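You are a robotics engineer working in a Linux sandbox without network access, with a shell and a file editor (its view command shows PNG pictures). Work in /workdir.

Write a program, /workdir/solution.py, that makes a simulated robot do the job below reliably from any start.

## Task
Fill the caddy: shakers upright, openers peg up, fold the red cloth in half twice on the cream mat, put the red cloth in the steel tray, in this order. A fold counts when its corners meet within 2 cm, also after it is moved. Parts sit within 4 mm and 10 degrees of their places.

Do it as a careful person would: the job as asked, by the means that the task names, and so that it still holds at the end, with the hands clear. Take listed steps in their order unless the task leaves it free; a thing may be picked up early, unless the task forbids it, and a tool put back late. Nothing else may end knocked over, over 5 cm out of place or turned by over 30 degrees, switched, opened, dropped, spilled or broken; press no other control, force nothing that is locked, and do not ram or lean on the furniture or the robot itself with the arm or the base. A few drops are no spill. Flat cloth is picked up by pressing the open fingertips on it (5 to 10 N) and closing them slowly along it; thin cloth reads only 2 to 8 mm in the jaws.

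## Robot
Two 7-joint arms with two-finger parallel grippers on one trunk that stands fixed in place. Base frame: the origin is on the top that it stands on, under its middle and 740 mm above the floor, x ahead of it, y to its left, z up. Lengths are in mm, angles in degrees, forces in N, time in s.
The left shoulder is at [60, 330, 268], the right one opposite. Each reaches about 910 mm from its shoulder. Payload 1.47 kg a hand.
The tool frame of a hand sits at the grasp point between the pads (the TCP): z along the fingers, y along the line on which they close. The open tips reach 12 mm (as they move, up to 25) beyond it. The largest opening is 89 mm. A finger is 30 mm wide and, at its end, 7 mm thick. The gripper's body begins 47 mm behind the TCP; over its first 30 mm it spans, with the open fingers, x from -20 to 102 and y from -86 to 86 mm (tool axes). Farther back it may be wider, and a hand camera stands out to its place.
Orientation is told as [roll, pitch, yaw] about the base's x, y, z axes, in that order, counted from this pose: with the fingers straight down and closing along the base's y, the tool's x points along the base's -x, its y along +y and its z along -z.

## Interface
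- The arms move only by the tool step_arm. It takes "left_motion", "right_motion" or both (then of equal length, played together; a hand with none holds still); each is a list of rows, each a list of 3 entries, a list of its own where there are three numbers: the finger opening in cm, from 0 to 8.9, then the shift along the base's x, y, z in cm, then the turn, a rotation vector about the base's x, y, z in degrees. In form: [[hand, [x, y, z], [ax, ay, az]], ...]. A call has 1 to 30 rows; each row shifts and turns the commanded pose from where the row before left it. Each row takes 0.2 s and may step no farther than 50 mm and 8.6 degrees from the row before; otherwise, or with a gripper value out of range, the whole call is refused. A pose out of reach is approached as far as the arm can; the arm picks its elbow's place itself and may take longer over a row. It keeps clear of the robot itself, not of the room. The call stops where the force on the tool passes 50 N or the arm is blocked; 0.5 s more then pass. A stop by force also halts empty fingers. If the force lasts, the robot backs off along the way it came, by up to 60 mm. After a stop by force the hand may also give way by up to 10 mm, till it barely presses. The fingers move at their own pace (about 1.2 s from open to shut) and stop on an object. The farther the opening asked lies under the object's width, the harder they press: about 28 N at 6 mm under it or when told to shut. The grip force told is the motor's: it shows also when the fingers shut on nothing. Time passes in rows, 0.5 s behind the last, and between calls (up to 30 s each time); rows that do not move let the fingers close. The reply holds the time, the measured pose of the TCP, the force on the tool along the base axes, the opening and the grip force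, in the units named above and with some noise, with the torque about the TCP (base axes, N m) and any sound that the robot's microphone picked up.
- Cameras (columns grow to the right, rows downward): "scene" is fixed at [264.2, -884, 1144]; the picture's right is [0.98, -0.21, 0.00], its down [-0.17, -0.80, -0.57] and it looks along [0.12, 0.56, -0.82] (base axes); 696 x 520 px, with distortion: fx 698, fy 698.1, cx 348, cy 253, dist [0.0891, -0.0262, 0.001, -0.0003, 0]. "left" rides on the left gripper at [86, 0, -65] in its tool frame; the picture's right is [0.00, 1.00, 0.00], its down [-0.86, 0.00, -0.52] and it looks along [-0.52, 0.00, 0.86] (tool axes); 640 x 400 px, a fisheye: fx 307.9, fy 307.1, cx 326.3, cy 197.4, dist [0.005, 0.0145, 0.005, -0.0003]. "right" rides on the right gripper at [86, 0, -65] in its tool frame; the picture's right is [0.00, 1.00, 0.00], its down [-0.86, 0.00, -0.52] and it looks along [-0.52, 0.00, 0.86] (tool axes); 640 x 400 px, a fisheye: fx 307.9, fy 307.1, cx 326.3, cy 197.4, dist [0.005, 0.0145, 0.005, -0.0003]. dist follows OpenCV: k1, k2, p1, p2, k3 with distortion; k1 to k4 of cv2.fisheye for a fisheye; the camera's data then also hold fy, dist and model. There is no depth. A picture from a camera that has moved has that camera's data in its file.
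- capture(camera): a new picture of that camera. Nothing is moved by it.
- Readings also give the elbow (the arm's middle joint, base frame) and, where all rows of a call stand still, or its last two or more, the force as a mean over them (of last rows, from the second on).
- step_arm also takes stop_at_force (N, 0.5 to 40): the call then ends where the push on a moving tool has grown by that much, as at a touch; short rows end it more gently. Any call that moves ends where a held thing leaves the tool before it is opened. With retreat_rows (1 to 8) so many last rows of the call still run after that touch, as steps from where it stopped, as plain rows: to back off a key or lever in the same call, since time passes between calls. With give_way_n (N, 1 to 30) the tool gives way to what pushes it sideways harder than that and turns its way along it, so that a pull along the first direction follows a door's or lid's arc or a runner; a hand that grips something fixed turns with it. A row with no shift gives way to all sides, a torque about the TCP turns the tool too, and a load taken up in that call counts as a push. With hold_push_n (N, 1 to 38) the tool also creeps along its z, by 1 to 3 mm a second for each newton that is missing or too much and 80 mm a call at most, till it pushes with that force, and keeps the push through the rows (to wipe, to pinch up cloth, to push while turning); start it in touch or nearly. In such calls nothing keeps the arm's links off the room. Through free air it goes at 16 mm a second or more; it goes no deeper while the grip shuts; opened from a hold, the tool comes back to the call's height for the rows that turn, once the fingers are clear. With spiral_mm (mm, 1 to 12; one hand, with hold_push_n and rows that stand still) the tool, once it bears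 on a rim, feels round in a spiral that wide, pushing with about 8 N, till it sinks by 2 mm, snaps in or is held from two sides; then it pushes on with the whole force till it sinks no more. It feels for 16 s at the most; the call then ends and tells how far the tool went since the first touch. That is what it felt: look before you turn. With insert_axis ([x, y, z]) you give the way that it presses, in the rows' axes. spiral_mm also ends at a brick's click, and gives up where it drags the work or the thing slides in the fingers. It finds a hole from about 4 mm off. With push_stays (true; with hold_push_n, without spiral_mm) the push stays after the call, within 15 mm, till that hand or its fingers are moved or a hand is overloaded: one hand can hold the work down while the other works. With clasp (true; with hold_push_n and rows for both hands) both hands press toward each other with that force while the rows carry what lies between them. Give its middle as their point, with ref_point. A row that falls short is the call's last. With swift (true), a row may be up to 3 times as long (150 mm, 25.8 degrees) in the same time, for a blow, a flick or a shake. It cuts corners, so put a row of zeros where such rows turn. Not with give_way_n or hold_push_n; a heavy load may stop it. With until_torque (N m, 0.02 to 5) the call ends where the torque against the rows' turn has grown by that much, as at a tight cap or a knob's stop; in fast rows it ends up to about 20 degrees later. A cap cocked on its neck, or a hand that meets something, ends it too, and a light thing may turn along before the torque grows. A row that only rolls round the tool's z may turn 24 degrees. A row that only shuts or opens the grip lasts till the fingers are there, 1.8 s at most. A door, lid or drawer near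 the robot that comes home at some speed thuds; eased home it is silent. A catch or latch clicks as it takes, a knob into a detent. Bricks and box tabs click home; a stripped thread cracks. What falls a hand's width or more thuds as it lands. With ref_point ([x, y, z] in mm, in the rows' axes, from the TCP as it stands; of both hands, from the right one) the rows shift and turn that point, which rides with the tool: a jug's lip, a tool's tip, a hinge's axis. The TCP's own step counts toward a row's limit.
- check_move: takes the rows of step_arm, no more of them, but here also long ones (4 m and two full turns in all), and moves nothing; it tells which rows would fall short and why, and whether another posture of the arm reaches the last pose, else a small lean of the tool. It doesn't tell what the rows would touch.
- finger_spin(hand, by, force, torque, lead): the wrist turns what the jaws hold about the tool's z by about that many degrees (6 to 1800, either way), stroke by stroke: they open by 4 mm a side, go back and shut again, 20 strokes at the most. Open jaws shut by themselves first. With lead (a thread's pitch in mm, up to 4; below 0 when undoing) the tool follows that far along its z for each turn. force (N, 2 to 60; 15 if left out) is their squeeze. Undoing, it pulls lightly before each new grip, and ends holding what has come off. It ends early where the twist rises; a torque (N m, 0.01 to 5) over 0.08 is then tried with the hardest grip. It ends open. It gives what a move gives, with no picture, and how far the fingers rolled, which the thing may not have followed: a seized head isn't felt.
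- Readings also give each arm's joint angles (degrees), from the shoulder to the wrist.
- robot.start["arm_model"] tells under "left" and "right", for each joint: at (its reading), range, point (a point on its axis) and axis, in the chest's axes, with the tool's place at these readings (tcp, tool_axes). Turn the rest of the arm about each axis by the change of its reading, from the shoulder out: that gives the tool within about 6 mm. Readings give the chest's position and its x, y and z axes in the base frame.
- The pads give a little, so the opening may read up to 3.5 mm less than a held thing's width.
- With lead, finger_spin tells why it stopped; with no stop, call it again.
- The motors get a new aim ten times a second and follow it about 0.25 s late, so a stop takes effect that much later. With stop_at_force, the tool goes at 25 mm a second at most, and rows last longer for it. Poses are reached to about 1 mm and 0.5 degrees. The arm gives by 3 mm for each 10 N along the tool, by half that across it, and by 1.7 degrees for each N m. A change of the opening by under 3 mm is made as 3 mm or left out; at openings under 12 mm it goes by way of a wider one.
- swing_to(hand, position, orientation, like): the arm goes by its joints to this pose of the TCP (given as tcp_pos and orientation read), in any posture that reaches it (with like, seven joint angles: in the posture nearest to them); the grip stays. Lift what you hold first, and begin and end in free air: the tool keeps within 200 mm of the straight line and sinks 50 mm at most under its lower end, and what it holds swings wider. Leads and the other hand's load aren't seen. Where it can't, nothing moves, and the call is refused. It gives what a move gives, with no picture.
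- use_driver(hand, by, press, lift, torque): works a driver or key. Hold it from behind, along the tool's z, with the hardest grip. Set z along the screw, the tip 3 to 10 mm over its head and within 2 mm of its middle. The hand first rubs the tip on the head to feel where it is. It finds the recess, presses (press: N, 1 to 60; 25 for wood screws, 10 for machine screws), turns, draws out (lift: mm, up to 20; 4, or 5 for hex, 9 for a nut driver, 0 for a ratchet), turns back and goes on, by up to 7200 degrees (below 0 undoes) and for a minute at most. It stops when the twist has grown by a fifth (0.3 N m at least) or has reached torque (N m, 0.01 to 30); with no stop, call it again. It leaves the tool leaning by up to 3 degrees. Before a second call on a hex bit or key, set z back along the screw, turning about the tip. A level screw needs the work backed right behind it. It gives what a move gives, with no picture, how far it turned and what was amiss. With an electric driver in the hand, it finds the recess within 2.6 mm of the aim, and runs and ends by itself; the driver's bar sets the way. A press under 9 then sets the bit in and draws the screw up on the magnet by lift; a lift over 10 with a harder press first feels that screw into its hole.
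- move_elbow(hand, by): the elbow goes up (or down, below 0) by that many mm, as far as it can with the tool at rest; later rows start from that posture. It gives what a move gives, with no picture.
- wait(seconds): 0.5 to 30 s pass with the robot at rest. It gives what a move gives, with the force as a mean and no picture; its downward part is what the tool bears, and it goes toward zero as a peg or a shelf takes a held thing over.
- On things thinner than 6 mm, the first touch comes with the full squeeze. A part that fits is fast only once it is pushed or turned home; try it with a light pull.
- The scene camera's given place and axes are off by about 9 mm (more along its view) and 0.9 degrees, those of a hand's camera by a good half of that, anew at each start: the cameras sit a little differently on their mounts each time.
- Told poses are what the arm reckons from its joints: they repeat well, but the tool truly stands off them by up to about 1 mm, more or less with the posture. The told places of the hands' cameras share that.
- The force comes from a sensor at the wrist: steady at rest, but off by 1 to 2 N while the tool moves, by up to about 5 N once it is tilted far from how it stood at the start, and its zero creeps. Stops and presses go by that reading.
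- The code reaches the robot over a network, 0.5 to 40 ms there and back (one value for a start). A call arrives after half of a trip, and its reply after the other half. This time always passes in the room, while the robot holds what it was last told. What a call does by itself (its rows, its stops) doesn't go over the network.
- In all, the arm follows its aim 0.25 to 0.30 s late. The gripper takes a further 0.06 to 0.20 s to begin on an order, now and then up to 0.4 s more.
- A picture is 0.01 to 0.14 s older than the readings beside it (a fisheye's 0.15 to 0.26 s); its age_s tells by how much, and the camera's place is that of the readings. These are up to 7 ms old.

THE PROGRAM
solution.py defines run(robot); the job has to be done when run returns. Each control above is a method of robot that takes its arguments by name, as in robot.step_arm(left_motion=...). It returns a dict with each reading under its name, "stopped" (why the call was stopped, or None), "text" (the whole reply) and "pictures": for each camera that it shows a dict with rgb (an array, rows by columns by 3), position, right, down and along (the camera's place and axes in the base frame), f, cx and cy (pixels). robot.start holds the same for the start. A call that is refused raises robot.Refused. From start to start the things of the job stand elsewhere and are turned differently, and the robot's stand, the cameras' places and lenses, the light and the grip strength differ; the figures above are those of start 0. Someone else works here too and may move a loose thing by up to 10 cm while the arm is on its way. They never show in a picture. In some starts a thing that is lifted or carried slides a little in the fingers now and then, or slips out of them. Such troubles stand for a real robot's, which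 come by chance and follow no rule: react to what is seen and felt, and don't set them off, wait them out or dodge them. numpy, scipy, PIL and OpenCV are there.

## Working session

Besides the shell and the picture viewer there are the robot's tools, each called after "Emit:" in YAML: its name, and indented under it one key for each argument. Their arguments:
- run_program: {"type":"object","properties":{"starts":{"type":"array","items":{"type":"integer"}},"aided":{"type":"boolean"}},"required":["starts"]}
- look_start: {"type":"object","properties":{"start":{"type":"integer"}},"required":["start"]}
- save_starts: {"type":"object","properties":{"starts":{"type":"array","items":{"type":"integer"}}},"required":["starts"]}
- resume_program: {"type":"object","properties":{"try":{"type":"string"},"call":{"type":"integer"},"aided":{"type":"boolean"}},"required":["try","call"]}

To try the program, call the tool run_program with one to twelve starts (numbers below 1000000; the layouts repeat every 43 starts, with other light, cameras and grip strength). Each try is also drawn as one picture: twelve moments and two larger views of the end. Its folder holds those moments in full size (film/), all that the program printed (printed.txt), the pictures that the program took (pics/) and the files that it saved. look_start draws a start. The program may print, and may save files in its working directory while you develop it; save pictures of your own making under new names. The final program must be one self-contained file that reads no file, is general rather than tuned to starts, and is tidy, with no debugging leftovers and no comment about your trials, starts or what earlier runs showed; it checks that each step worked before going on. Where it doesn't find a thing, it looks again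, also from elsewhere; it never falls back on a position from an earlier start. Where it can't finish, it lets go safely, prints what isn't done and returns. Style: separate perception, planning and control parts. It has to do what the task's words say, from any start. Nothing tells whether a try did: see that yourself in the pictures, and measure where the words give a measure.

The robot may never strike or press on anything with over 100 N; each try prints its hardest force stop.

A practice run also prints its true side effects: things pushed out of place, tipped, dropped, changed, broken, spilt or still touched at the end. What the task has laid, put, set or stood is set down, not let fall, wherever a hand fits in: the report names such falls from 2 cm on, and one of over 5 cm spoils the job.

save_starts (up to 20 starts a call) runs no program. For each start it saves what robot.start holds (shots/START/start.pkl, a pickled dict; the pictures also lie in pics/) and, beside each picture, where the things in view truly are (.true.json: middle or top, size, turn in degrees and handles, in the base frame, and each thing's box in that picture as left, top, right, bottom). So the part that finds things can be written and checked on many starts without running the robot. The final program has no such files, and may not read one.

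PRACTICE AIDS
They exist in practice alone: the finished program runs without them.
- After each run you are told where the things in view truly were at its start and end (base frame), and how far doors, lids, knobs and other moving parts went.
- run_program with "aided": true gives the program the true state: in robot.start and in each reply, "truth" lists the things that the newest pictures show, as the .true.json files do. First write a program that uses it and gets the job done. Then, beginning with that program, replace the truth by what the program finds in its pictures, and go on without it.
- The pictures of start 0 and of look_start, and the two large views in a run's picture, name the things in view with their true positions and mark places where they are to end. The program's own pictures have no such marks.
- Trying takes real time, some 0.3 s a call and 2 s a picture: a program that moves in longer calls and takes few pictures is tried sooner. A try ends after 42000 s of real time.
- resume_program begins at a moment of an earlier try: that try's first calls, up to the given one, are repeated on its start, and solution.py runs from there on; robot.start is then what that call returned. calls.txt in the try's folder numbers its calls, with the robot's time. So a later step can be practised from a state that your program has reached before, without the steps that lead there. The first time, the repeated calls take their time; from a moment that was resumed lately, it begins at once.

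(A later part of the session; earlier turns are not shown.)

View /workdir/view/a.png

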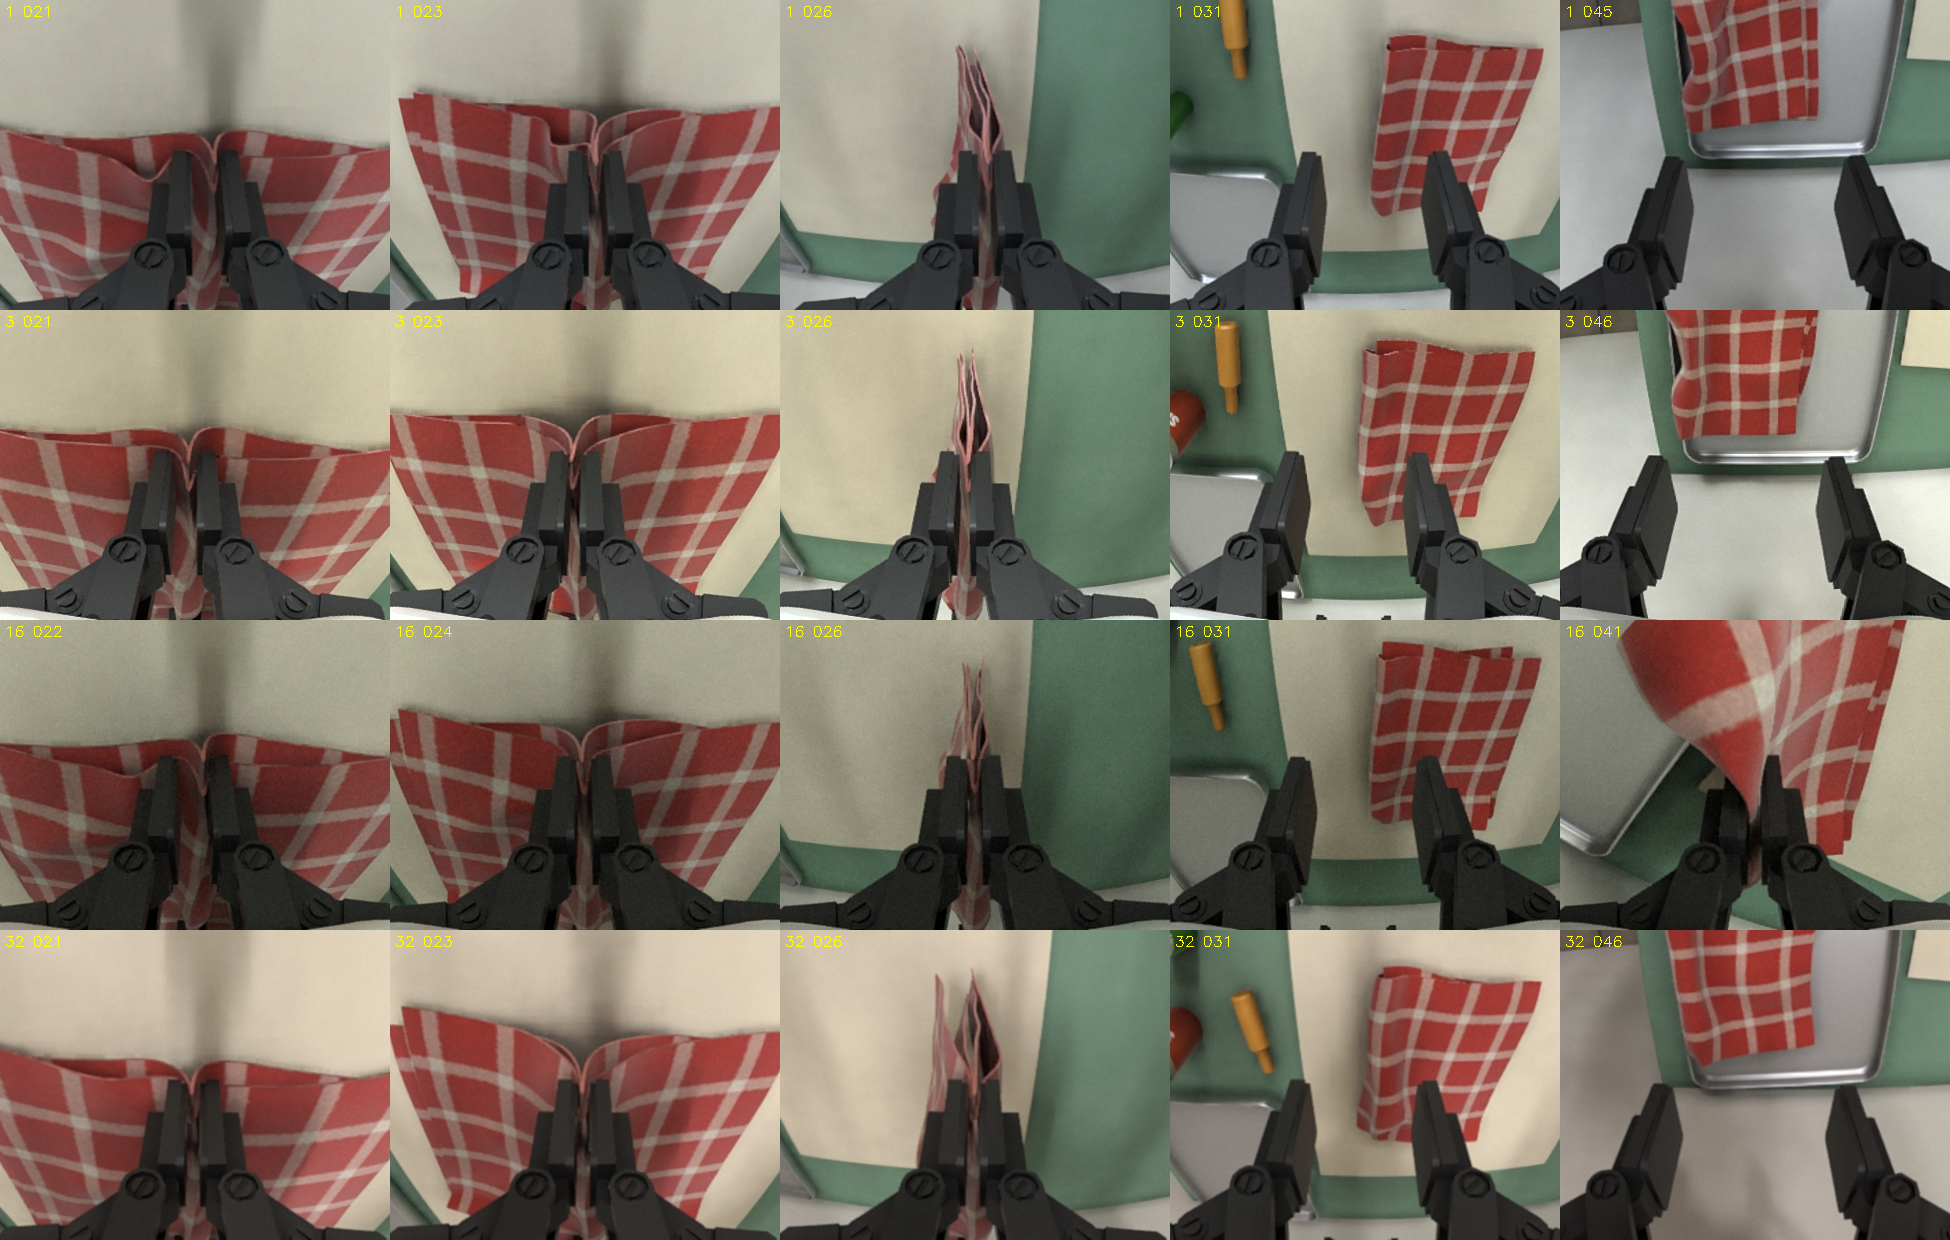

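```bash
cd /workdir; ls; ls exp tools runs | head -120; cat exp/lib.py
```

```text
exp
pics
runs
shots
solution.py
start0
tools
view
exp:
e1.py
e2.py
e3.py
e4.py
lib.py

runs:
002_start1
005_start0
006_start3
007_start3
007_start33
007_start8
008_start3
008_start33
008_start42
008_start8
009_start0
009_start1
009_start11
009_start15
009_start16
009_start3
009_start30
009_start31
009_start32
009_start33
009_start42
009_start8

tools:
cam.py
clog.py
mkvar.py
mont.py
summ.py
import numpy as np, pickle, time
from scipy.spatial.transform import Rotation as Rot
R0=np.diag([-1.,1.,-1.])
def ori2R(o): return Rot.from_euler('xyz',o,degrees=True).as_matrix()@R0
def R2ori(R): return Rot.from_matrix(R@R0).as_euler('xyz',degrees=True)
def down(yaw,tilt=0.,roll=0.):
    # tilt>0: camera side up
    return Rot.from_euler('z',yaw,degrees=True).as_matrix()@Rot.from_euler('y',tilt,degrees=True).as_matrix()@Rot.from_euler('x',roll,degrees=True).as_matrix()@R0
class Bot:
    def __init__(s,robot):
        s.r=robot; s.last=robot.start; s.grip={h:min(89.,robot.start[h+'_width']) for h in('left','right')}; s.log=[]; s.truth={}
        s.note(robot.start,'start')
    def note(s,rep,tag):
        s.last=rep
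        for t in (rep.get('truth') or {}).get('things',[]) if isinstance(rep.get('truth'),dict) else (rep.get('truth') or []):
            s.truth.setdefault(t['name'],[])
        s.log.append((tag,{k:v for k,v in rep.items() if k!='pictures'}))
        return rep
    def pos(s,h): return np.array(s.last[h+'_tcp_pos'],float)
    def R(s,h): return ori2R(s.last[h+'_orientation'])
    def show(s,tag,hs=('left','right')):
        r=s.last
        print(f"[{r['time']:.1f}] {tag} stopped={r['stopped']}",' | '.join(f"{h[0]} p{r[h+'_tcp_pos']} o{r[h+'_orientation']} F{r[h+'_wrist_force']} w{r[h+'_width']} g{r[h+'_finger_force']}" for h in hs))
    def rows(s,h,way,n):
        p,R,g=s.pos(h),s.R(h),s.grip[h]; out=[]
        for (p1,R1,g1),k in zip(way,n):
            p1=p if p1 is None else np.array(p1,float); R1=R if R1 is None else R1; g1=g if g1 is None else g1
            rv=Rot.from_matrix(R1@R.T).as_rotvec(degrees=True)/k; d=(p1-p)/k/10
            for i in range(k): out.append([float(g+(g1-g)*(i+1)/k)/10,d.tolist(),rv.tolist()])
            p,R,g=p1,R1,g1
        s.grip[h]=g
        return out
    def path(s,ways,step=40.,rot=8.,n=None,tag='',**kw):
        if n is None:
            m=len(next(iter(ways.values()))); n=[1]*m
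            for h,way in ways.items():
                p,R=s.pos(h),s.R(h)
                for i,(p1,R1,g1) in enumerate(way):
                    p1=p if p1 is None else np.array(p1,float); R1=R if R1 is None else R1
                    n[i]=max(n[i],int(np.ceil(np.linalg.norm(p1-p)/step)),int(np.ceil(np.degrees(Rot.from_matrix(R1@R.T).magnitude())/rot))); p,R=p1,R1
        rows={h:s.rows(h,w,n) for h,w in ways.items()}
        N=sum(n)
        for i in range(0,N,30):
            t=time.time()
            rep=s.note(s.r.step_arm(**{h+'_motion':r[i:i+30] for h,r in rows.items()},**kw),tag)
            s.show(tag+f' ({time.time()-t:.1f}s real)',list(ways))
            if rep['stopped']: break
        return rep
    def go(s,h,p=None,R=None,g=None,**kw):
        if isinstance(kw.get('n'),int): kw['n']=[kw['n']]
        return s.path({h:[(p,R,g)]},**kw)
    def cap(s,c):
        rep=s.r.capture(camera=c); s.log.append(('cap',{k:v for k,v in rep.items() if k!='pictures'})); s.caprep=rep
        return rep['pictures'][c]
    def save(s): pickle.dump(s.log,open('log.pkl','wb'))
def cloth(b):
    t=[t for t in b.caprep.get('truth',[]) if t['name']=='red cloth']
    print('   TRUTH',t and {k:v for k,v in t[0].items() if k not in('name','box')}); return t[0] if t else None
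def roll(b,hs):
    n=max(int(np.ceil(abs(a)/23)) for a in hs.values())
    rep=b.note(b.r.step_arm(**{h+'_motion':[[b.grip[h]/10,[0,0,0],[0,0,a/n]]]*n for h,a in hs.items()}),'roll'); b.show('roll')
def both(b,l,r,**kw): return b.path({'left':l,'right':r},**kw)
def face(b,yaws):
    d={}
    for h,y in yaws.items():
        j7=b.last[h+'_joint angles'][6]; sg=1 if h=='left' else -1
        a=(y-b.last[h+'_orientation'][2])%360
        d[h]=min((a,a-360),key=lambda a:abs(j7+sg*a))
    roll(b,d)
```

```bash
cd /workdir; cat exp/e4.py; cat tools/cam.py tools/clog.py tools/mkvar.py tools/summ.py
```

```text
UP=np.array([0,0,1.])
def pinch(b,P,RR,w,F,z0=70):
    b.path({h:[([*P[h][:2],z0],RR[h],w),([*P[h][:2],35],RR[h],w)] for h in P},step=49)
    b.path({h:[(None,None,None),(None,None,13)] for h in P},n=[4,1],hold_push_n=F,tag='gather')
    b.path({h:[(None,None,0),(None,None,0)] for h in P},n=[1,1],tag='shut')
def liftlay(b,RR,h,d,end,rl,look=False):
    P={k:b.pos(k) for k in RR}; d=np.array([*d,0.]); ax=np.cross(UP,d)
    def pose(k,s,z,a):
        Q=Rot.from_rotvec(ax*a,degrees=True).as_matrix()@RR[k]
        tip=np.array([*P[k][:2],0])+d*s+UP*z
        return (tip-Q[:,2]*25,Q,0)
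    s0=end-h-35
    if look:
        b.path({k:[pose(k,0,45,0)] for k in RR},n=[3],tag='lift0'); b.cap('right'); cloth(b)
        b.path({k:[pose(k,s0,h+15,0)] for k in RR},n=[7],tag='lift')
    else: b.path({k:[pose(k,0,40,0),pose(k,s0,h+15,0)] for k in RR},n=[2,7],tag='lift')
    if b.last['stopped']: b.cap('scene'); raise SystemExit
    if look: b.cap('right'); cloth(b)
    b.path({k:[pose(k,s0+35,h-15,0),pose(k,end-20,22,rl),pose(k,end,14,rl)] for k in RR},n=[3,8,2],tag='lay')
    b.path({k:[(None,None,25),(b.pos(k)+d*25+UP*20,None,25),(b.pos(k)+d*25+UP*130,RR[k],40)] for k in RR},n=[1,2,4],tag='release')
    for k in RR: b.cap(k)
    return cloth(b)
def run(robot):
    b=Bot(robot); v=VAR[tuple(robot.start['left_tcp_pos'])]; print(v)
    T={t['name']:t for t in robot.start['truth']}
    nl,nr,fr,fl=np.array(T['red cloth']['own_corners']); cy=(nl+nr+fr+fl)[1]/4
    face(b,{'left':270,'right':90})
    both(b,[([400,200,200],None,48)],[([400,-150,200],None,48)],step=49)
    RR={'left':down(270),'right':down(90)}
    pinch(b,{'left':(nl+fl)/2+[0,-24,0],'right':(nr+fr)/2+[0,22,0]},RR,48,7)
    t=liftlay(b,RR,191,(1,0),100,15)
    k=np.array(t['corners']); o=np.array(t['own_corners']); my=o[:,1].mean(); x0=max(o[:2,0].mean(),o[2:,0].mean()); x1=np.sort(k[:,0])[2:].mean()
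    both(b,[([x1-18,my+100,150],None,v['w2'])],[([x0+15,my-100,150],None,v['w2'])],step=49)
    face(b,{'left':180,'right':0})
    RR={'left':down(180),'right':down(0)}
    P={'left':[x1-18,my],'right':[x0+15,my]}
    pinch(b,P,RR,v['w2'],v['F'])
    b.cap('right'); cloth(b)
    if not 4<b.last['right_width']<11:
        b.path({'right':[(b.pos('right')+UP*6,None,0),(None,None,v['w2'])]},n=[1,1],tag='reopen')
        b.cap('right'); cloth(b)
        pinch(b,{'right':P['right']},RR,v['w2'],v['F'],40)
        b.cap('right'); cloth(b)
    t=liftlay(b,RR,141,(0,-1),70,10,True)
    k=np.array(t['corners']); y0=np.sort(k[:,1])[:2].mean(); xm=k[:,0].mean()
    both(b,[([400,250,200],None,40)],[([xm,y0,150],None,60)],step=49)
    RR={'right':down(0)}
    pinch(b,{'right':[xm,y0+22]},RR,60,8,80)
    b.cap('right'); cloth(b)
    tx,ty=T['tray']['top'][:2]; p=b.pos('right')
    if v['mode']=='drag':
        z=25+v['z']; way=[]
        p0=p[:2]; p3=np.array([tx,ty-70]); p1=p0+[60,-30]; p2=p3+[0,200]
        for u in np.linspace(0,1,17)[1:]:
            q=(1-u)**3*p0+3*u*(1-u)**2*p1+3*u*u*(1-u)*p2+u**3*p3
            way.append(([*q,min(z,35+u*8*30) if u<.99 else 45],down(40*np.sin(np.pi*u)),0))
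        b.path({'right':way[:9]},n=[1]*9,tag='drag'); b.cap('scene'); b.cap('right'); cloth(b)
        b.path({'right':way[9:]},n=[1]*7,tag='drag'); b.cap('right'); cloth(b)
    else:
        b.path({'right':[(p+UP*40,None,0),([p[0],p[1],200],None,0),([tx,ty+100,200],None,0),(None,None,0)]},n=[2,5,10,2],tag='carry'); b.cap('scene'); b.cap('right'); cloth(b)
        b.path({'right':[([tx,ty+75,170],None,0),([tx,ty-50,48],None,0),([tx,ty-70,42],None,0)]},n=[2,8,2],tag='lay'); b.cap('right'); cloth(b)
    p=b.pos('right')
    b.path({'right':[(None,None,25),(p+[0,-12,25],None,25),(p+[0,40,170],None,60)]},n=[1,2,4],tag='release')
    b.cap('right'); b.cap('scene'); cloth(b)
    b.save()
import numpy as np, cv2, json
def load(p):
    p=p.replace('.png','')
    d=json.load(open(p+'.json')); d['rgb']=cv2.imread(p+'.png')[...,::-1].copy(); return d
def project(c,P):
    P=np.asarray(P,float); A=np.array([c['right'],c['down'],c['along']]); q=(P-np.array(c['position']))@A.T
    x,y,z=q[...,0],q[...,1],q[...,2]; k=c['dist']
    if c['model']=='fisheye':
        r=np.hypot(x,y)+1e-9; t=np.arctan2(r,z); t2=t*t; d=t*(1+t2*(k[0]+t2*(k[1]+t2*(k[2]+t2*k[3]))))/r; u,v=x*d,y*d
    else:
        z=np.maximum(z,1e-3); x,y=x/z,y/z; r2=np.minimum(x*x+y*y,2); s=1+r2*(k[0]+r2*(k[1]+r2*k[4]))
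        u=x*s+2*k[2]*x*y+k[3]*(r2+2*x*x); v=y*s+k[2]*(r2+2*y*y)+2*k[3]*x*y
    return np.stack([u*c['f']+c['cx'],v*c['fy']+c['cy']],-1)
def rect(c,x0,x1,y0,y1,z,res):
    X,Y=np.meshgrid(np.arange(x0,x1,res),np.arange(y1,y0,-res)); uv=project(c,np.stack([X,Y,np.full_like(X,z,dtype=float)],-1)).astype(np.float32)
    return cv2.remap(c['rgb'],uv[...,0],uv[...,1],cv2.INTER_LINEAR)
import sys,re,ast,numpy as np,itertools
for f in sys.argv[1:]:
    o=[];tag=''
    for l in open(f):
        if l.startswith('{'): print(l.strip())
        m=re.match(r'\[(.*?)\] (\w+) .*stopped=(.*?) [lr] p',l)
        if m:
            tag=m[2]; w='/'.join(re.findall(r' w([\d.]+)',l)); g='/'.join(x.split('.')[0] for x in re.findall(r' g([\d.]+)',l))
            if tag in('shut','lift0','lift','carry'): o.append(f'{tag}[{w} g{g}]')
            if tag=='gather': o.append(f'@{float(m[1]):.0f}')
            if m[3]!='None': o.append('STOP '+m[3][:90])
        if 'TRUTH' in l and '{' in l:
            c=np.array(ast.literal_eval(l.split('TRUTH')[1].strip())['own_corners']); d=lambda i,j:(c[i]-c[j])[:2].astype(int).tolist()
            mx=max(np.linalg.norm(a-b) for a,b in itertools.combinations(c,2))
            if tag=='release': o.append(f'REL {d(0,3)}{d(1,2)}'+(f'{d(0,1)}{d(3,2)} max{mx:.0f}' if mx<200 else '')+'\n  ')
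            elif tag in('shut','reopen','lift0'): o.append(f'T{c[0,1]-c[1,1]:.0f} B{c[3,1]-c[2,1]:.0f}' if mx>150 else f'max{mx:.0f}')
            else: o.append(f'{tag}:max{mx:.0f}')
        if 'Error' in l or 'Refused' in l: o.append(l.strip())
    print('  ',' '.join(o))
import pickle,sys
def keys(starts):
    return {s:tuple(pickle.load(open(f'/workdir/shots/{s}/start.pkl','rb'))['left_tcp_pos']) for s in starts}
import json,pickle,sys,numpy as np
for s in range(0,46):
    d=pickle.load(open(f'shots/{s}/start.pkl','rb'))
    th={}
    for c in ['scene','right','left']:
        for t in json.load(open(f'shots/{s}/pics/000_{c}.true.json'))['things']:
            key=(t['name'],tuple(t.get('centre',t.get('top'))))
            th[key]=t
    print('==',s,'cam',d['pictures']['scene']['position'],d['pictures']['scene']['f'],'L',d['left_tcp_pos'],'R',d['right_tcp_pos'],'chest',d['chest position'])
    o=[]
    for (n,c),t in sorted(th.items()):
        if n=='red cloth':
            cs=np.array(t['own_corners'])
            o.append(f"cloth{[int(x) for x in c[:2]]} {np.linalg.norm(cs[0]-cs[1]):.0f}x{np.linalg.norm(cs[1]-cs[2]):.0f} yaw{np.degrees(np.arctan2(*(cs[2]-cs[1])[1::-1])):.0f} top{t['top_z']:.0f}")
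        elif n=='tray': pass
        else: o.append(f"{n.replace(' shaker','').replace('peg ','').replace('stall ','')}{[int(x) for x in c[:2]]} {'x'.join(str(int(x)) for x in t['size'])} y{t['yaw']:.0f}"+(f" t{t['tilt']}" if t.get('tilt') not in (None,0,90) else ''))
    print('   ','; '.join(o))
```

```bash
cd /workdir; python3 tools/summ.py 2>&1 | head -88 | cut -c1-520
```

```text
== 0 cam [ 264.2 -884.  1144. ] 698.0 L [460.5, 47.8, 224.9] R [419.8, -438.5, 350.5] chest [-0.1, 0.2, 267.9]
    cream mat[429, 30] 320x434 y-90; mint[161, -161] 29x29x74 y70; opener[370, -247] 20x20x82 y-87; opener[403, -177] 20x20x82 y-82; cloth[421, 21] 282x382 yaw-2 top7; salt[154, -274] 36x36x74 y-149; spice[289, -251] 46x46x74 y-92; caddy[351, -336] 260x66x32 y4; steel tray[640, -266] 270x210x20 y-3
== 1 cam [347.1 868.3 927.1] 698.0 L [462.8, 8.0, 326.5] R [368.1, -356.7, 334.9] chest [-0.2, -0.2, 268.1]
    cream mat[429, 30] 320x434 y-90; mint[418, -244] 29x29x74 y16; opener[238, -163] 20x20x82 y-92; opener[349, -166] 20x20x82 y-93; cloth[430, 30] 283x383 yaw-1 top6; salt[288, -253] 36x36x74 y-118; spice[129, -212] 46x46x74 y-145; caddy[322, -334] 260x66x32 y-3; steel tray[629, -257] 270x210x20 y0
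== 2 cam [ 324.1 -768.9  845.2] 698.0 L [462.9, -2.7, 250.0] R [402.3, -498.3, 306.3] chest [-0.0, -0.1, 268.0]
    cream mat[429, -20] 320x434 y-90; mint[334, -289] 29x29x74 y-165; opener[217, -232] 20x20x82 y-117; opener[366, -221] 20x20x82 y-91; cloth[445, -18] 282x382 yaw-2 top7; salt[130, -99] 36x36x74 y-132; spice[399, -289] 46x46x74 y-68; caddy[295, -385] 260x66x32 y-4; steel tray[645, -325] 270x210x20 y1
== 3 cam [538.6 927.3 807.8] 698.0 L [489.9, 12.4, 348.0] R [433.4, -481.0, 307.3] chest [-0.0, 0.0, 268.0]
    cream mat[429, 30] 320x434 y-90; mint[296, -244] 29x29x74 y-131; opener[261, -190] 20x20x82 y-82; opener[383, -172] 20x20x82 y-97; cloth[430, 30] 283x383 yaw-1 top6; salt[126, -203] 36x36x74 y-54; spice[426, -235] 46x46x74 y-107; caddy[332, -344] 260x66x32 y3; steel tray[629, -257] 270x210x20 y0
== 4 cam [ 902.6 -449.1  832.1] 641.6 L [509.3, 17.3, 263.9] R [451.5, -391.4, 290.8] chest [0.1, -0.2, 268.1]
    cream mat[353, -29] 320x434 y-45; mint[524, -204] 29x29x74 y-132; opener[371, -293] 20x20x82 y-46; opener[462, -198] 20x20x82 y-44; cloth[354, -28] 283x383 yaw44 top6; salt[402, -335] 36x36x74 y124; spice[288, -362] 46x46x74 y-140; caddy[479, -384] 260x66x32 y43; steel tray[697, -90] 270x210x20 y45
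== 5 cam [ 130.8 -818.5  721.6] 660.8 L [386.0, -66.2, 307.9] R [363.5, -471.2, 332.3] chest [-0.1, 0.1, 268.0]
    cream mat[379, -20] 320x434 y-90; mint[313, -308] 29x29x74 y-99; opener[213, -218] 20x20x82 y-86; opener[383, -227] 20x20x82 y-86; cloth[387, -27] 283x383 yaw-2 top7; salt[130, -250] 36x36x74 y118; spice[376, -291] 46x46x74 y-57; caddy[278, -395] 260x66x32 y0; steel tray[586, -312] 270x210x20 y1
== 6 cam [ 601.5 -845.7  656.3] 668.2 L [391.2, -28.5, 310.3] R [549.4, -330.0, 310.6] chest [0.0, 0.2, 268.1]
    cream mat[429, -20] 320x434 y-90; mint[290, -309] 29x29x74 y117; opener[279, -235] 20x20x82 y-71; opener[448, -225] 20x20x82 y-94; cloth[410, -15] 282x383 yaw-1 top7; salt[196, -304] 36x36x74 y40; spice[448, -294] 46x46x74 y-125; caddy[262, -405] 260x66x32 y177; steel tray[642, -319] 270x210x20 y0
== 7 cam [ 762.4 -722.7  666.9] 698.0 L [462.5, 11.4, 261.8] R [413.5, -478.8, 348.6] chest [0.0, -0.1, 268.1]
    cream mat[353, -29] 320x434 y-45; mint[368, -444] 29x29x74 y130; opener[358, -309] 20x20x82 y-48; opener[447, -216] 20x20x82 y-50; cloth[342, -23] 283x383 yaw43 top7; salt[411, -357] 36x36x74 y-125; spice[529, -228] 46x46x74 y-153; caddy[538, -341] 260x66x32 y46; steel tray[705, -90] 270x210x20 y44
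== 8 cam [ 458.  -728.3  779.2] 645.4 L [462.4, 16.5, 253.2] R [346.3, -307.0, 340.6] chest [-0.1, -0.1, 268.1]
    cream mat[429, 30] 320x434 y-90; mint[242, -257] 29x29x74 y-93; opener[325, -231] 20x20x82 y-115; opener[389, -169] 20x20x82 y-86; cloth[430, 30] 283x383 yaw-1 top6; salt[176, -164] 36x36x74 y-62; spice[445, -232] 46x46x74 y64; caddy[325, -348] 260x66x32 y0; steel tray[644, -270] 270x210x20 y-3
== 9 cam [ 945.9 -508.1  663.7] 656.7 L [462.1, -23.1, 291.9] R [461.5, -446.6, 303.8] chest [-0.0, 0.0, 268.1]
    cream mat[282, -29] 320x434 y-45; mint[224, -370] 29x29x74 y53; opener[289, -312] 20x20x82 y-55; opener[401, -196] 20x20x82 y-41; cloth[275, -38] 282x382 yaw42 top7; salt[385, -312] 36x36x74 y-106; spice[481, -222] 46x46x74 y101; caddy[467, -364] 260x66x32 y45; steel tray[634, -94] 270x210x20 y44
== 10 cam [ 747.4 -606.9  841.8] 594.1 L [461.6, 30.2, 351.7] R [388.4, -439.5, 303.8] chest [-0.0, 0.1, 268.0]
    cream mat[353, -29] 320x434 y-45; mint[439, -331] 29x29x74 y-22; opener[398, -297] 20x20x82 y-40; opener[462, -198] 20x20x82 y-44; cloth[366, -27] 282x382 yaw42 top7; salt[370, -387] 36x36x74 y104; spice[518, -229] 46x46x74 y-24; caddy[515, -387] 260x66x32 y51; steel tray[714, -100] 270x210x20 y46
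== 11 cam [464.5 550.8 761.2] 698.0 L [556.7, 19.9, 273.5] R [467.5, -423.8, 254.2] chest [-0.1, 0.0, 268.0]
    cream mat[429, 30] 320x434 y-90; mint[353, -216] 29x29x74 y-93; opener[216, -171] 20x20x82 y-84; opener[436, -174] 20x20x82 y-84; cloth[420, 36] 282x383 yaw1 top7; salt[112, -132] 36x36x74 y43; spice[263, -236] 46x46x74 y-41; caddy[346, -347] 260x66x32 y-1; steel tray[632, -269] 270x210x20 y-1
== 12 cam [ 833.2 -596.   752.7] 698.0 L [461.3, -30.3, 255.6] R [419.5, -496.6, 305.6] chest [-0.0, 0.2, 267.9]
    cream mat[282, -29] 320x434 y-45; mint[310, -354] 29x29x74 y38; opener[307, -285] 20x20x82 y-51; opener[399, -234] 20x20x82 y-46; cloth[276, -45] 282x383 yaw45 top7; salt[223, -331] 36x36x74 y-115; spice[478, -192] 46x46x74 y-29; caddy[421, -384] 260x66x32 y37; steel tray[627, -90] 270x210x20 y45
== 13 cam [  735.4 -1200.4  1224.3] 698.0 L [383.8, 79.0, 352.3] R [356.5, -295.1, 334.9] chest [-0.0, 0.1, 268.0]
    cream mat[282, 42] 320x434 y-45; mint[304, -319] 29x29x74 y150; opener[309, -224] 20x20x82 y-45; opener[377, -152] 20x20x82 y-54; cloth[297, 48] 282x382 yaw45 top7; salt[402, -210] 36x36x74 y-121; spice[480, -178] 46x46x74 y49; caddy[468, -302] 260x66x32 y45; steel tray[645, -20] 270x210x20 y42
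== 14 cam [384.  558.7 750. ] 631.6 L [462.0, 33.0, 257.7] R [549.6, -329.8, 257.4] chest [-0.2, -0.0, 268.1]
    cream mat[379, 30] 320x434 y-90; mint[123, -12] 29x29x74 y-44; opener[237, -190] 20x20x82 y-88; opener[357, -197] 20x20x82 y-112; cloth[380, 30] 283x383 yaw-1 top6; salt[131, -183] 36x36x74 y93; spice[231, -244] 46x46x74 y91; caddy[275, -341] 260x66x32 y-4; steel tray[588, -276] 270x210x20 y0
== 15 cam [497.9 628.8 637.3] 536.9 L [462.8, 6.6, 301.5] R [379.8, -380.4, 309.5] chest [-0.1, -0.1, 268.1]
    cream mat[429, 30] 320x434 y-90; mint[165, -134] 29x29x74 y-78; opener[291, -239] 20x20x82 y-66; opener[376, -167] 20x20x82 y-87; cloth[423, 33] 282x383 yaw1 top7; salt[153, -249] 36x36x74 y119; spice[403, -232] 46x46x74 y-115; caddy[318, -345] 260x66x32 y-2; steel tray[637, -264] 270x210x20 y-1
== 16 cam [600.6 521.2 766.2] 537.6 L [462.8, -16.0, 348.7] R [360.1, -291.4, 322.0] chest [0.0, 0.0, 268.0]
    cream mat[429, 30] 320x434 y-90; mint[82, -167] 29x29x74 y-36; opener[212, -174] 20x20x82 y-118; opener[406, -193] 20x20x82 y-89; cloth[446, 32] 283x383 yaw-1 top7; salt[247, -253] 36x36x74 y14; spice[326, -237] 46x46x74 y-90; caddy[334, -333] 260x66x32 y5; steel tray[633, -263] 270x210x20 y1
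== 17 cam [474.5 467.3 784.5] 530.4 L [496.7, 2.0, 305.1] R [419.6, -457.2, 272.7] chest [0.0, -0.1, 267.9]
    cream mat[429, -20] 320x434 y-90; mint[415, -271] 29x29x74 y121; opener[275, -261] 20x20x82 y-112; opener[387, -217] 20x20x82 y-89; cloth[447, -14] 282x383 yaw-2 top7; salt[161, -244] 36x36x74 y85; spice[125, -159] 46x46x74 y-82; caddy[288, -388] 260x66x32 y5; steel tray[626, -323] 270x210x20 y1
== 18 cam [337.8 551.7 688.2] 578.9 L [462.6, -11.2, 339.6] R [384.6, -512.5, 329.8] chest [-0.0, 0.0, 268.1]
    cream mat[379, -20] 320x434 y-90; mint[281, -280] 29x29x74 y-23; opener[177, -217] 20x20x82 y-113; opener[329, -226] 20x20x82 y-93; cloth[390, -28] 283x383 yaw-1 top7; salt[65, -128] 36x36x74 y-85; spice[379, -291] 46x46x74 y-70; caddy[290, -371] 260x66x32 y-1; steel tray[579, -307] 270x210x20 y0
== 19 cam [ 965.1 -456.7  653.3] 646.5 L [496.3, 18.9, 292.3] R [407.8, -369.4, 269.6] chest [-0.1, 0.0, 268.0]
    cream mat[282, -29] 320x434 y-45; mint[176, -394] 29x29x74 y-17; opener[325, -336] 20x20x82 y-59; opener[419, -178] 20x20x82 y-39; cloth[275, -45] 282x383 yaw45 top7; salt[327, -472] 36x36x74 y-8; spice[415, -280] 46x46x74 y-105; caddy[470, -344] 260x66x32 y45; steel tray[627, -90] 270x210x20 y45
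== 20 cam [1185.9 -562.5  987.6] 698.0 L [488.6, 74.8, 224.8] R [448.4, -482.1, 300.9] chest [-0.1, -0.0, 268.2]
    cream mat[353, -29] 320x434 y-45; mint[406, -349] 29x29x74 y142; opener[465, -201] 20x20x82 y-41; opener[500, -265] 20x20x82 y-78; cloth[357, -35] 282x382 yaw42 top7; salt[270, -331] 36x36x74 y-89; spice[361, -430] 46x46x74 y-103; caddy[558, -348] 260x66x32 y47; steel tray[712, -100] 270x210x20 y44
== 21 cam [-128.1 -332.3  868.5] 683.7 L [460.9, -41.1, 252.0] R [433.8, -330.3, 251.8] chest [0.1, -0.1, 268.1]
    cream mat[379, -20] 320x434 y-90; mint[252, -312] 29x29x74 y-89; opener[198, -228] 20x20x82 y-88; opener[349, -221] 20x20x82 y-87; cloth[396, -13] 283x383 yaw-0 top7; salt[49, -204] 36x36x74 y-24; spice[335, -276] 46x46x74 y-92; caddy[271, -387] 260x66x32 y0; steel tray[581, -305] 270x210x20 y6
== 22 cam [   61.  -1062.   1221.5] 698.0 L [388.9, -43.7, 323.0] R [68.8, -730.9, 281.4] chest [-0.1, -0.1, 268.1]
    cream mat[429, -70] 320x434 y-90; mint[205, -329] 29x29x74 y113; opener[250, -263] 20x20x82 y-92; opener[394, -271] 20x20x82 y-86; cloth[424, -65] 282x382 yaw1 top7; salt[312, -320] 36x36x74 y-100; spice[410, -333] 46x46x74 y-110; caddy[293, -438] 260x66x32 y-171
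== 23 cam [ 839.6 -293.7  935.3] 635.1 L [461.8, -31.6, 324.4] R [431.3, -478.3, 246.0] chest [0.0, 0.1, 268.0]
    cream mat[282, 42] 320x434 y-45; mint[516, -197] 29x29x74 y107; opener[308, -266] 20x20x82 y-45; opener[392, -137] 20x20x82 y-42; cloth[301, 47] 283x383 yaw45 top7; salt[386, -224] 36x36x74 y-179; spice[440, -181] 46x46x74 y-36; caddy[326, -426] 260x66x32 y-125; steel tray[620, -51] 270x210x20 y45
== 24 cam [  80.9 -440.9  876.6] 576.1 L [458.0, 68.2, 256.4] R [381.0, -318.8, 346.6] chest [-0.2, -0.0, 268.1]
    cream mat[282, 42] 320x434 y-45; mint[209, -331] 29x29x74 y-79; opener[326, -256] 20x20x82 y-32; opener[426, -97] 20x20x82 y-49; cloth[302, 53] 282x383 yaw44 top7; salt[406, -201] 36x36x74 y-21; spice[493, -158] 46x46x74 y-35; caddy[484, -286] 260x66x32 y43; steel tray[630, -14] 270x210x20 y50
== 25 cam [1014.9 -412.3  761.7] 642.4 L [390.1, -35.9, 332.6] R [449.8, -456.1, 263.1] chest [-0.2, -0.0, 267.7]
    cream mat[353, -29] 320x434 y-45; mint[352, -376] 29x29x74 y-29; opener[348, -307] 20x20x82 y-47; opener[447, -243] 20x20x82 y-49; cloth[349, -43] 283x383 yaw43 top7; salt[218, -344] 36x36x74 y-142; spice[505, -277] 46x46x74 y-142; caddy[493, -404] 260x66x32 y43
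== 26 cam [ 658.  -624.7  715. ] 672.7 L [527.5, 83.0, 352.2] R [380.6, -263.8, 314.3] chest [0.1, 0.1, 268.0]
    cream mat[282, 42] 320x434 y-45; mint[181, -334] 29x29x74 y45; opener[312, -242] 20x20x82 y-23; opener[396, -124] 20x20x82 y-45; cloth[297, 42] 282x383 yaw45 top7; salt[165, -246] 36x36x74 y-98; spice[449, -170] 46x46x74 y-74; caddy[455, -292] 260x66x32 y49; steel tray[638, -22] 270x210x20 y41
== 27 cam [  18.2 -359.3  867.5] 584.4 L [499.4, -24.0, 315.8] R [441.5, -371.1, 257.4] chest [0.1, 0.1, 268.0]
    cream mat[353, -29] 320x434 y-45; mint[439, -349] 29x29x74 y156; opener[390, -299] 20x20x82 y-34; opener[459, -203] 20x20x82 y-46; cloth[354, -13] 283x383 yaw44 top7; salt[342, -390] 36x36x74 y3; spice[515, -239] 46x46x74 y100; caddy[540, -344] 260x66x32 y45; steel tray[707, -92] 270x210x20 y49
== 28 cam [ 782.1 -638.9  780.9] 662.8 L [462.3, 15.2, 284.8] R [392.2, -469.5, 326.1] chest [0.1, 0.2, 267.8]
    cream mat[353, -29] 320x434 y-45; mint[432, -299] 29x29x74 y129; opener[378, -283] 20x20x82 y-42; opener[462, -198] 20x20x82 y-44; cloth[347, -37] 283x383 yaw45 top7; salt[273, -402] 36x36x74 y21; spice[523, -224] 46x46x74 y-68; caddy[506, -393] 260x66x32 y41; steel tray[704, -80] 270x210x20 y47
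== 29 cam [ 346.7 -905.   948.2] 698.0 L [462.2, -22.3, 267.2] R [68.1, -730.2, 255.1] chest [0.0, 0.0, 267.9]
    cream mat[429, -70] 320x434 y-90; mint[325, -332] 29x29x74 y68; opener[239, -272] 20x20x82 y-101; opener[370, -273] 20x20x82 y-92; cloth[444, -81] 282x383 yaw-1 top7; salt[186, -348] 36x36x74 y63; spice[402, -336] 46x46x74 y138; caddy[307, -428] 260x66x32 y179
== 30 cam [ 453.9 1161.9 1192.8] 698.0 L [389.8, 44.5, 329.2] R [379.2, -409.7, 289.0] chest [-0.0, 0.1, 268.0]
    cream mat[429, 30] 320x434 y-90; mint[180, -328] 29x29x74 y-4; opener[273, -243] 20x20x82 y-86; opener[345, -197] 20x20x82 y-91; cloth[417, 32] 282x383 yaw-2 top6; salt[154, -177] 36x36x74 y41; spice[444, -235] 46x46x74 y-106; caddy[347, -318] 260x66x32 y1; steel tray[629, -267] 270x210x20 y-1
== 31 cam [ -65.8 -377.5  864.9] 687.8 L [462.9, -5.7, 304.6] R [461.1, -367.2, 250.2] chest [0.0, -0.1, 267.9]
    cream mat[429, 30] 320x434 y-90; mint[158, -207] 29x29x74 y-11; opener[343, -259] 20x20x82 y-91; opener[386, -171] 20x20x82 y-84; cloth[414, 28] 283x383 yaw-1 top7; salt[258, -244] 36x36x74 y-84; spice[436, -231] 46x46x74 y-78; caddy[339, -325] 260x66x32 y0; steel tray[629, -266] 270x210x20 y-3
== 32 cam [435.1 647.  604.2] 613.6 L [460.4, 50.9, 225.0] R [452.7, -451.9, 294.1] chest [0.1, -0.0, 268.0]
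    cream mat[429, 30] 320x434 y-90; mint[328, -227] 29x29x74 y170; opener[242, -204] 20x20x82 y-100; opener[426, -171] 20x20x82 y-81; cloth[431, 23] 282x383 yaw-1 top7; salt[76, -196] 36x36x74 y177; spice[422, -253] 46x46x74 y-102; caddy[339, -337] 260x66x32 y-2; steel tray[641, -258] 270x210x20 y3
== 33 cam [482.9 603.8 686.6] 577.2 L [497.2, -16.1, 283.6] R [402.4, -350.4, 261.5] chest [0.0, 0.1, 268.1]
    cream mat[429, 30] 320x434 y-90; mint[323, -223] 29x29x74 y-116; opener[236, -174] 20x20x82 y-107; opener[367, -170] 20x20x82 y-95; cloth[430, 30] 283x383 yaw-1 top6; salt[191, -239] 36x36x74 y-166; spice[412, -252] 46x46x74 y20; caddy[290, -341] 260x66x32 y3; steel tray[630, -265] 270x210x20 y4
== 34 cam [-7.000e-01 -8.264e+02  6.370e+02] 651.9 L [463.0, 5.4, 266.2] R [389.4, -442.9, 351.8] chest [-0.0, 0.0, 268.0]
    cream mat[282, -29] 320x434 y-45; mint[232, -403] 29x29x74 y137; opener[312, -287] 20x20x82 y-41; opener[418, -184] 20x20x82 y-45; cloth[285, -38] 283x383 yaw42 top7; salt[347, -341] 36x36x74 y-36; spice[401, -279] 46x46x74 y-34; caddy[398, -430] 260x66x32 y-122; steel tray[642, -95] 270x210x20 y48
== 35 cam [459.  581.  702.5] 624.2 L [461.2, -37.4, 224.8] R [459.6, -444.0, 284.2] chest [0.1, -0.1, 268.0]
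    cream mat[379, 30] 320x434 y-90; mint[135, -206] 29x29x74 y175; opener[209, -194] 20x20x82 y-89; opener[324, -166] 20x20x82 y-88; cloth[366, 32] 282x383 yaw-1 top7; salt[203, -244] 36x36x74 y178; spice[328, -222] 46x46x74 y-91; caddy[288, -335] 260x66x32 y-4; steel tray[579, -257] 270x210x20 y0
== 36 cam [ 959.2 -575.5  628.7] 646.2 L [388.6, 46.9, 311.1] R [346.8, -306.6, 347.6] chest [-0.1, 0.2, 267.9]
    cream mat[353, -29] 320x434 y-45; mint[351, -391] 29x29x74 y-15; opener[375, -292] 20x20x82 y-53; opener[475, -235] 20x20x82 y-48; cloth[347, -38] 282x383 yaw42 top7; salt[436, -308] 36x36x74 y37; spice[558, -187] 46x46x74 y-48; caddy[524, -341] 260x66x32 y45
== 37 cam [ 166.  -990.1  996.2] 698.0 L [388.9, 46.7, 286.2] R [418.3, -392.0, 313.3] chest [-0.0, -0.1, 268.0]
    cream mat[429, 30] 320x434 y-90; mint[353, -231] 29x29x74 y21; opener[234, -180] 20x20x82 y-99; opener[367, -173] 20x20x82 y-97; cloth[416, 29] 282x383 yaw0 top7; salt[273, -241] 36x36x74 y83; spice[445, -250] 46x46x74 y-160; caddy[310, -337] 260x66x32 y0; steel tray[629, -257] 270x210x20 y0
== 38 cam [454.  513.7 793.7] 618.7 L [462.9, -4.6, 323.5] R [463.3, -442.4, 259.1] chest [-0.1, 0.0, 268.1]
    cream mat[429, 30] 320x434 y-90; mint[440, -222] 29x29x74 y-77; opener[349, -218] 20x20x82 y-81; opener[387, -167] 20x20x82 y-89; cloth[439, 34] 282x383 yaw0 top7; salt[165, -131] 36x36x74 y114; spice[232, -261] 46x46x74 y-92; caddy[337, -345] 260x66x32 y0; steel tray[631, -268] 270x210x20 y1
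== 39 cam [468.3 434.6 816.3] 605.5 L [388.4, -50.8, 325.3] R [437.8, -495.2, 341.6] chest [0.0, 0.0, 268.1]
    cream mat[429, -20] 320x434 y-90; mint[249, -295] 29x29x74 y-32; opener[273, -231] 20x20x82 y-91; opener[401, -212] 20x20x82 y-89; cloth[444, -26] 282x383 yaw-2 top7; salt[139, -200] 36x36x74 y-164; spice[404, -282] 46x46x74 y-90; caddy[300, -377] 260x66x32 y-174; steel tray[633, -320] 270x210x20 y-2
== 40 cam [ 478.8 -738.6  684.4] 640.3 L [462.4, 0.0, 354.5] R [346.8, -307.1, 333.7] chest [-0.1, 0.1, 267.9]
    cream mat[282, 42] 320x434 y-45; mint[396, -191] 29x29x74 y-69; opener[316, -237] 20x20x82 y-55; opener[442, -120] 20x20x82 y-53; cloth[296, 42] 282x383 yaw43 top7; salt[165, -279] 36x36x74 y-21; spice[225, -348] 46x46x74 y31; caddy[378, -323] 260x66x32 y44; steel tray[639, -32] 270x210x20 y44
== 41 cam [  606.3 -1129.2  1211.7] 698.0 L [462.8, -8.8, 324.7] R [68.4, -730.6, 304.1] chest [0.0, 0.1, 268.1]
    cream mat[429, -70] 320x434 y-90; mint[178, -256] 29x29x74 y86; opener[262, -269] 20x20x82 y-92; opener[387, -267] 20x20x82 y-89; cloth[430, -70] 283x383 yaw-1 top6; salt[214, -357] 36x36x74 y23; spice[322, -332] 46x46x74 y50; caddy[315, -441] 260x66x32 y-4
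== 42 cam [ 419.5 -837.3  608.9] 641.7 L [521.5, 25.5, 329.9] R [363.1, -286.5, 322.4] chest [0.1, -0.1, 268.2]
    cream mat[429, 30] 320x434 y-90; mint[143, -175] 29x29x74 y109; opener[249, -176] 20x20x82 y-102; opener[364, -167] 20x20x82 y-91; cloth[430, 30] 283x383 yaw-1 top6; salt[277, -239] 36x36x74 y-7; spice[362, -240] 46x46x74 y-90; caddy[329, -327] 260x66x32 y2; steel tray[626, -259] 270x210x20 y-1
== 43 cam [400.1 611.2 668.6] 547.6 L [462.1, -27.0, 337.0] R [470.4, -435.3, 265.8] chest [0.1, -0.2, 268.1]
    cream mat[429, 30] 320x434 y-90; mint[161, -161] 29x29x74 y70; opener[370, -247] 20x20x82 y-87; opener[403, -177] 20x20x82 y-82; cloth[421, 21] 283x382 yaw-2 top7; salt[153, -274] 36x36x74 y-149; spice[289, -251] 46x46x74 y-92; caddy[351, -336] 260x66x32 y4; steel tray[640, -266] 270x210x20 y-3
```

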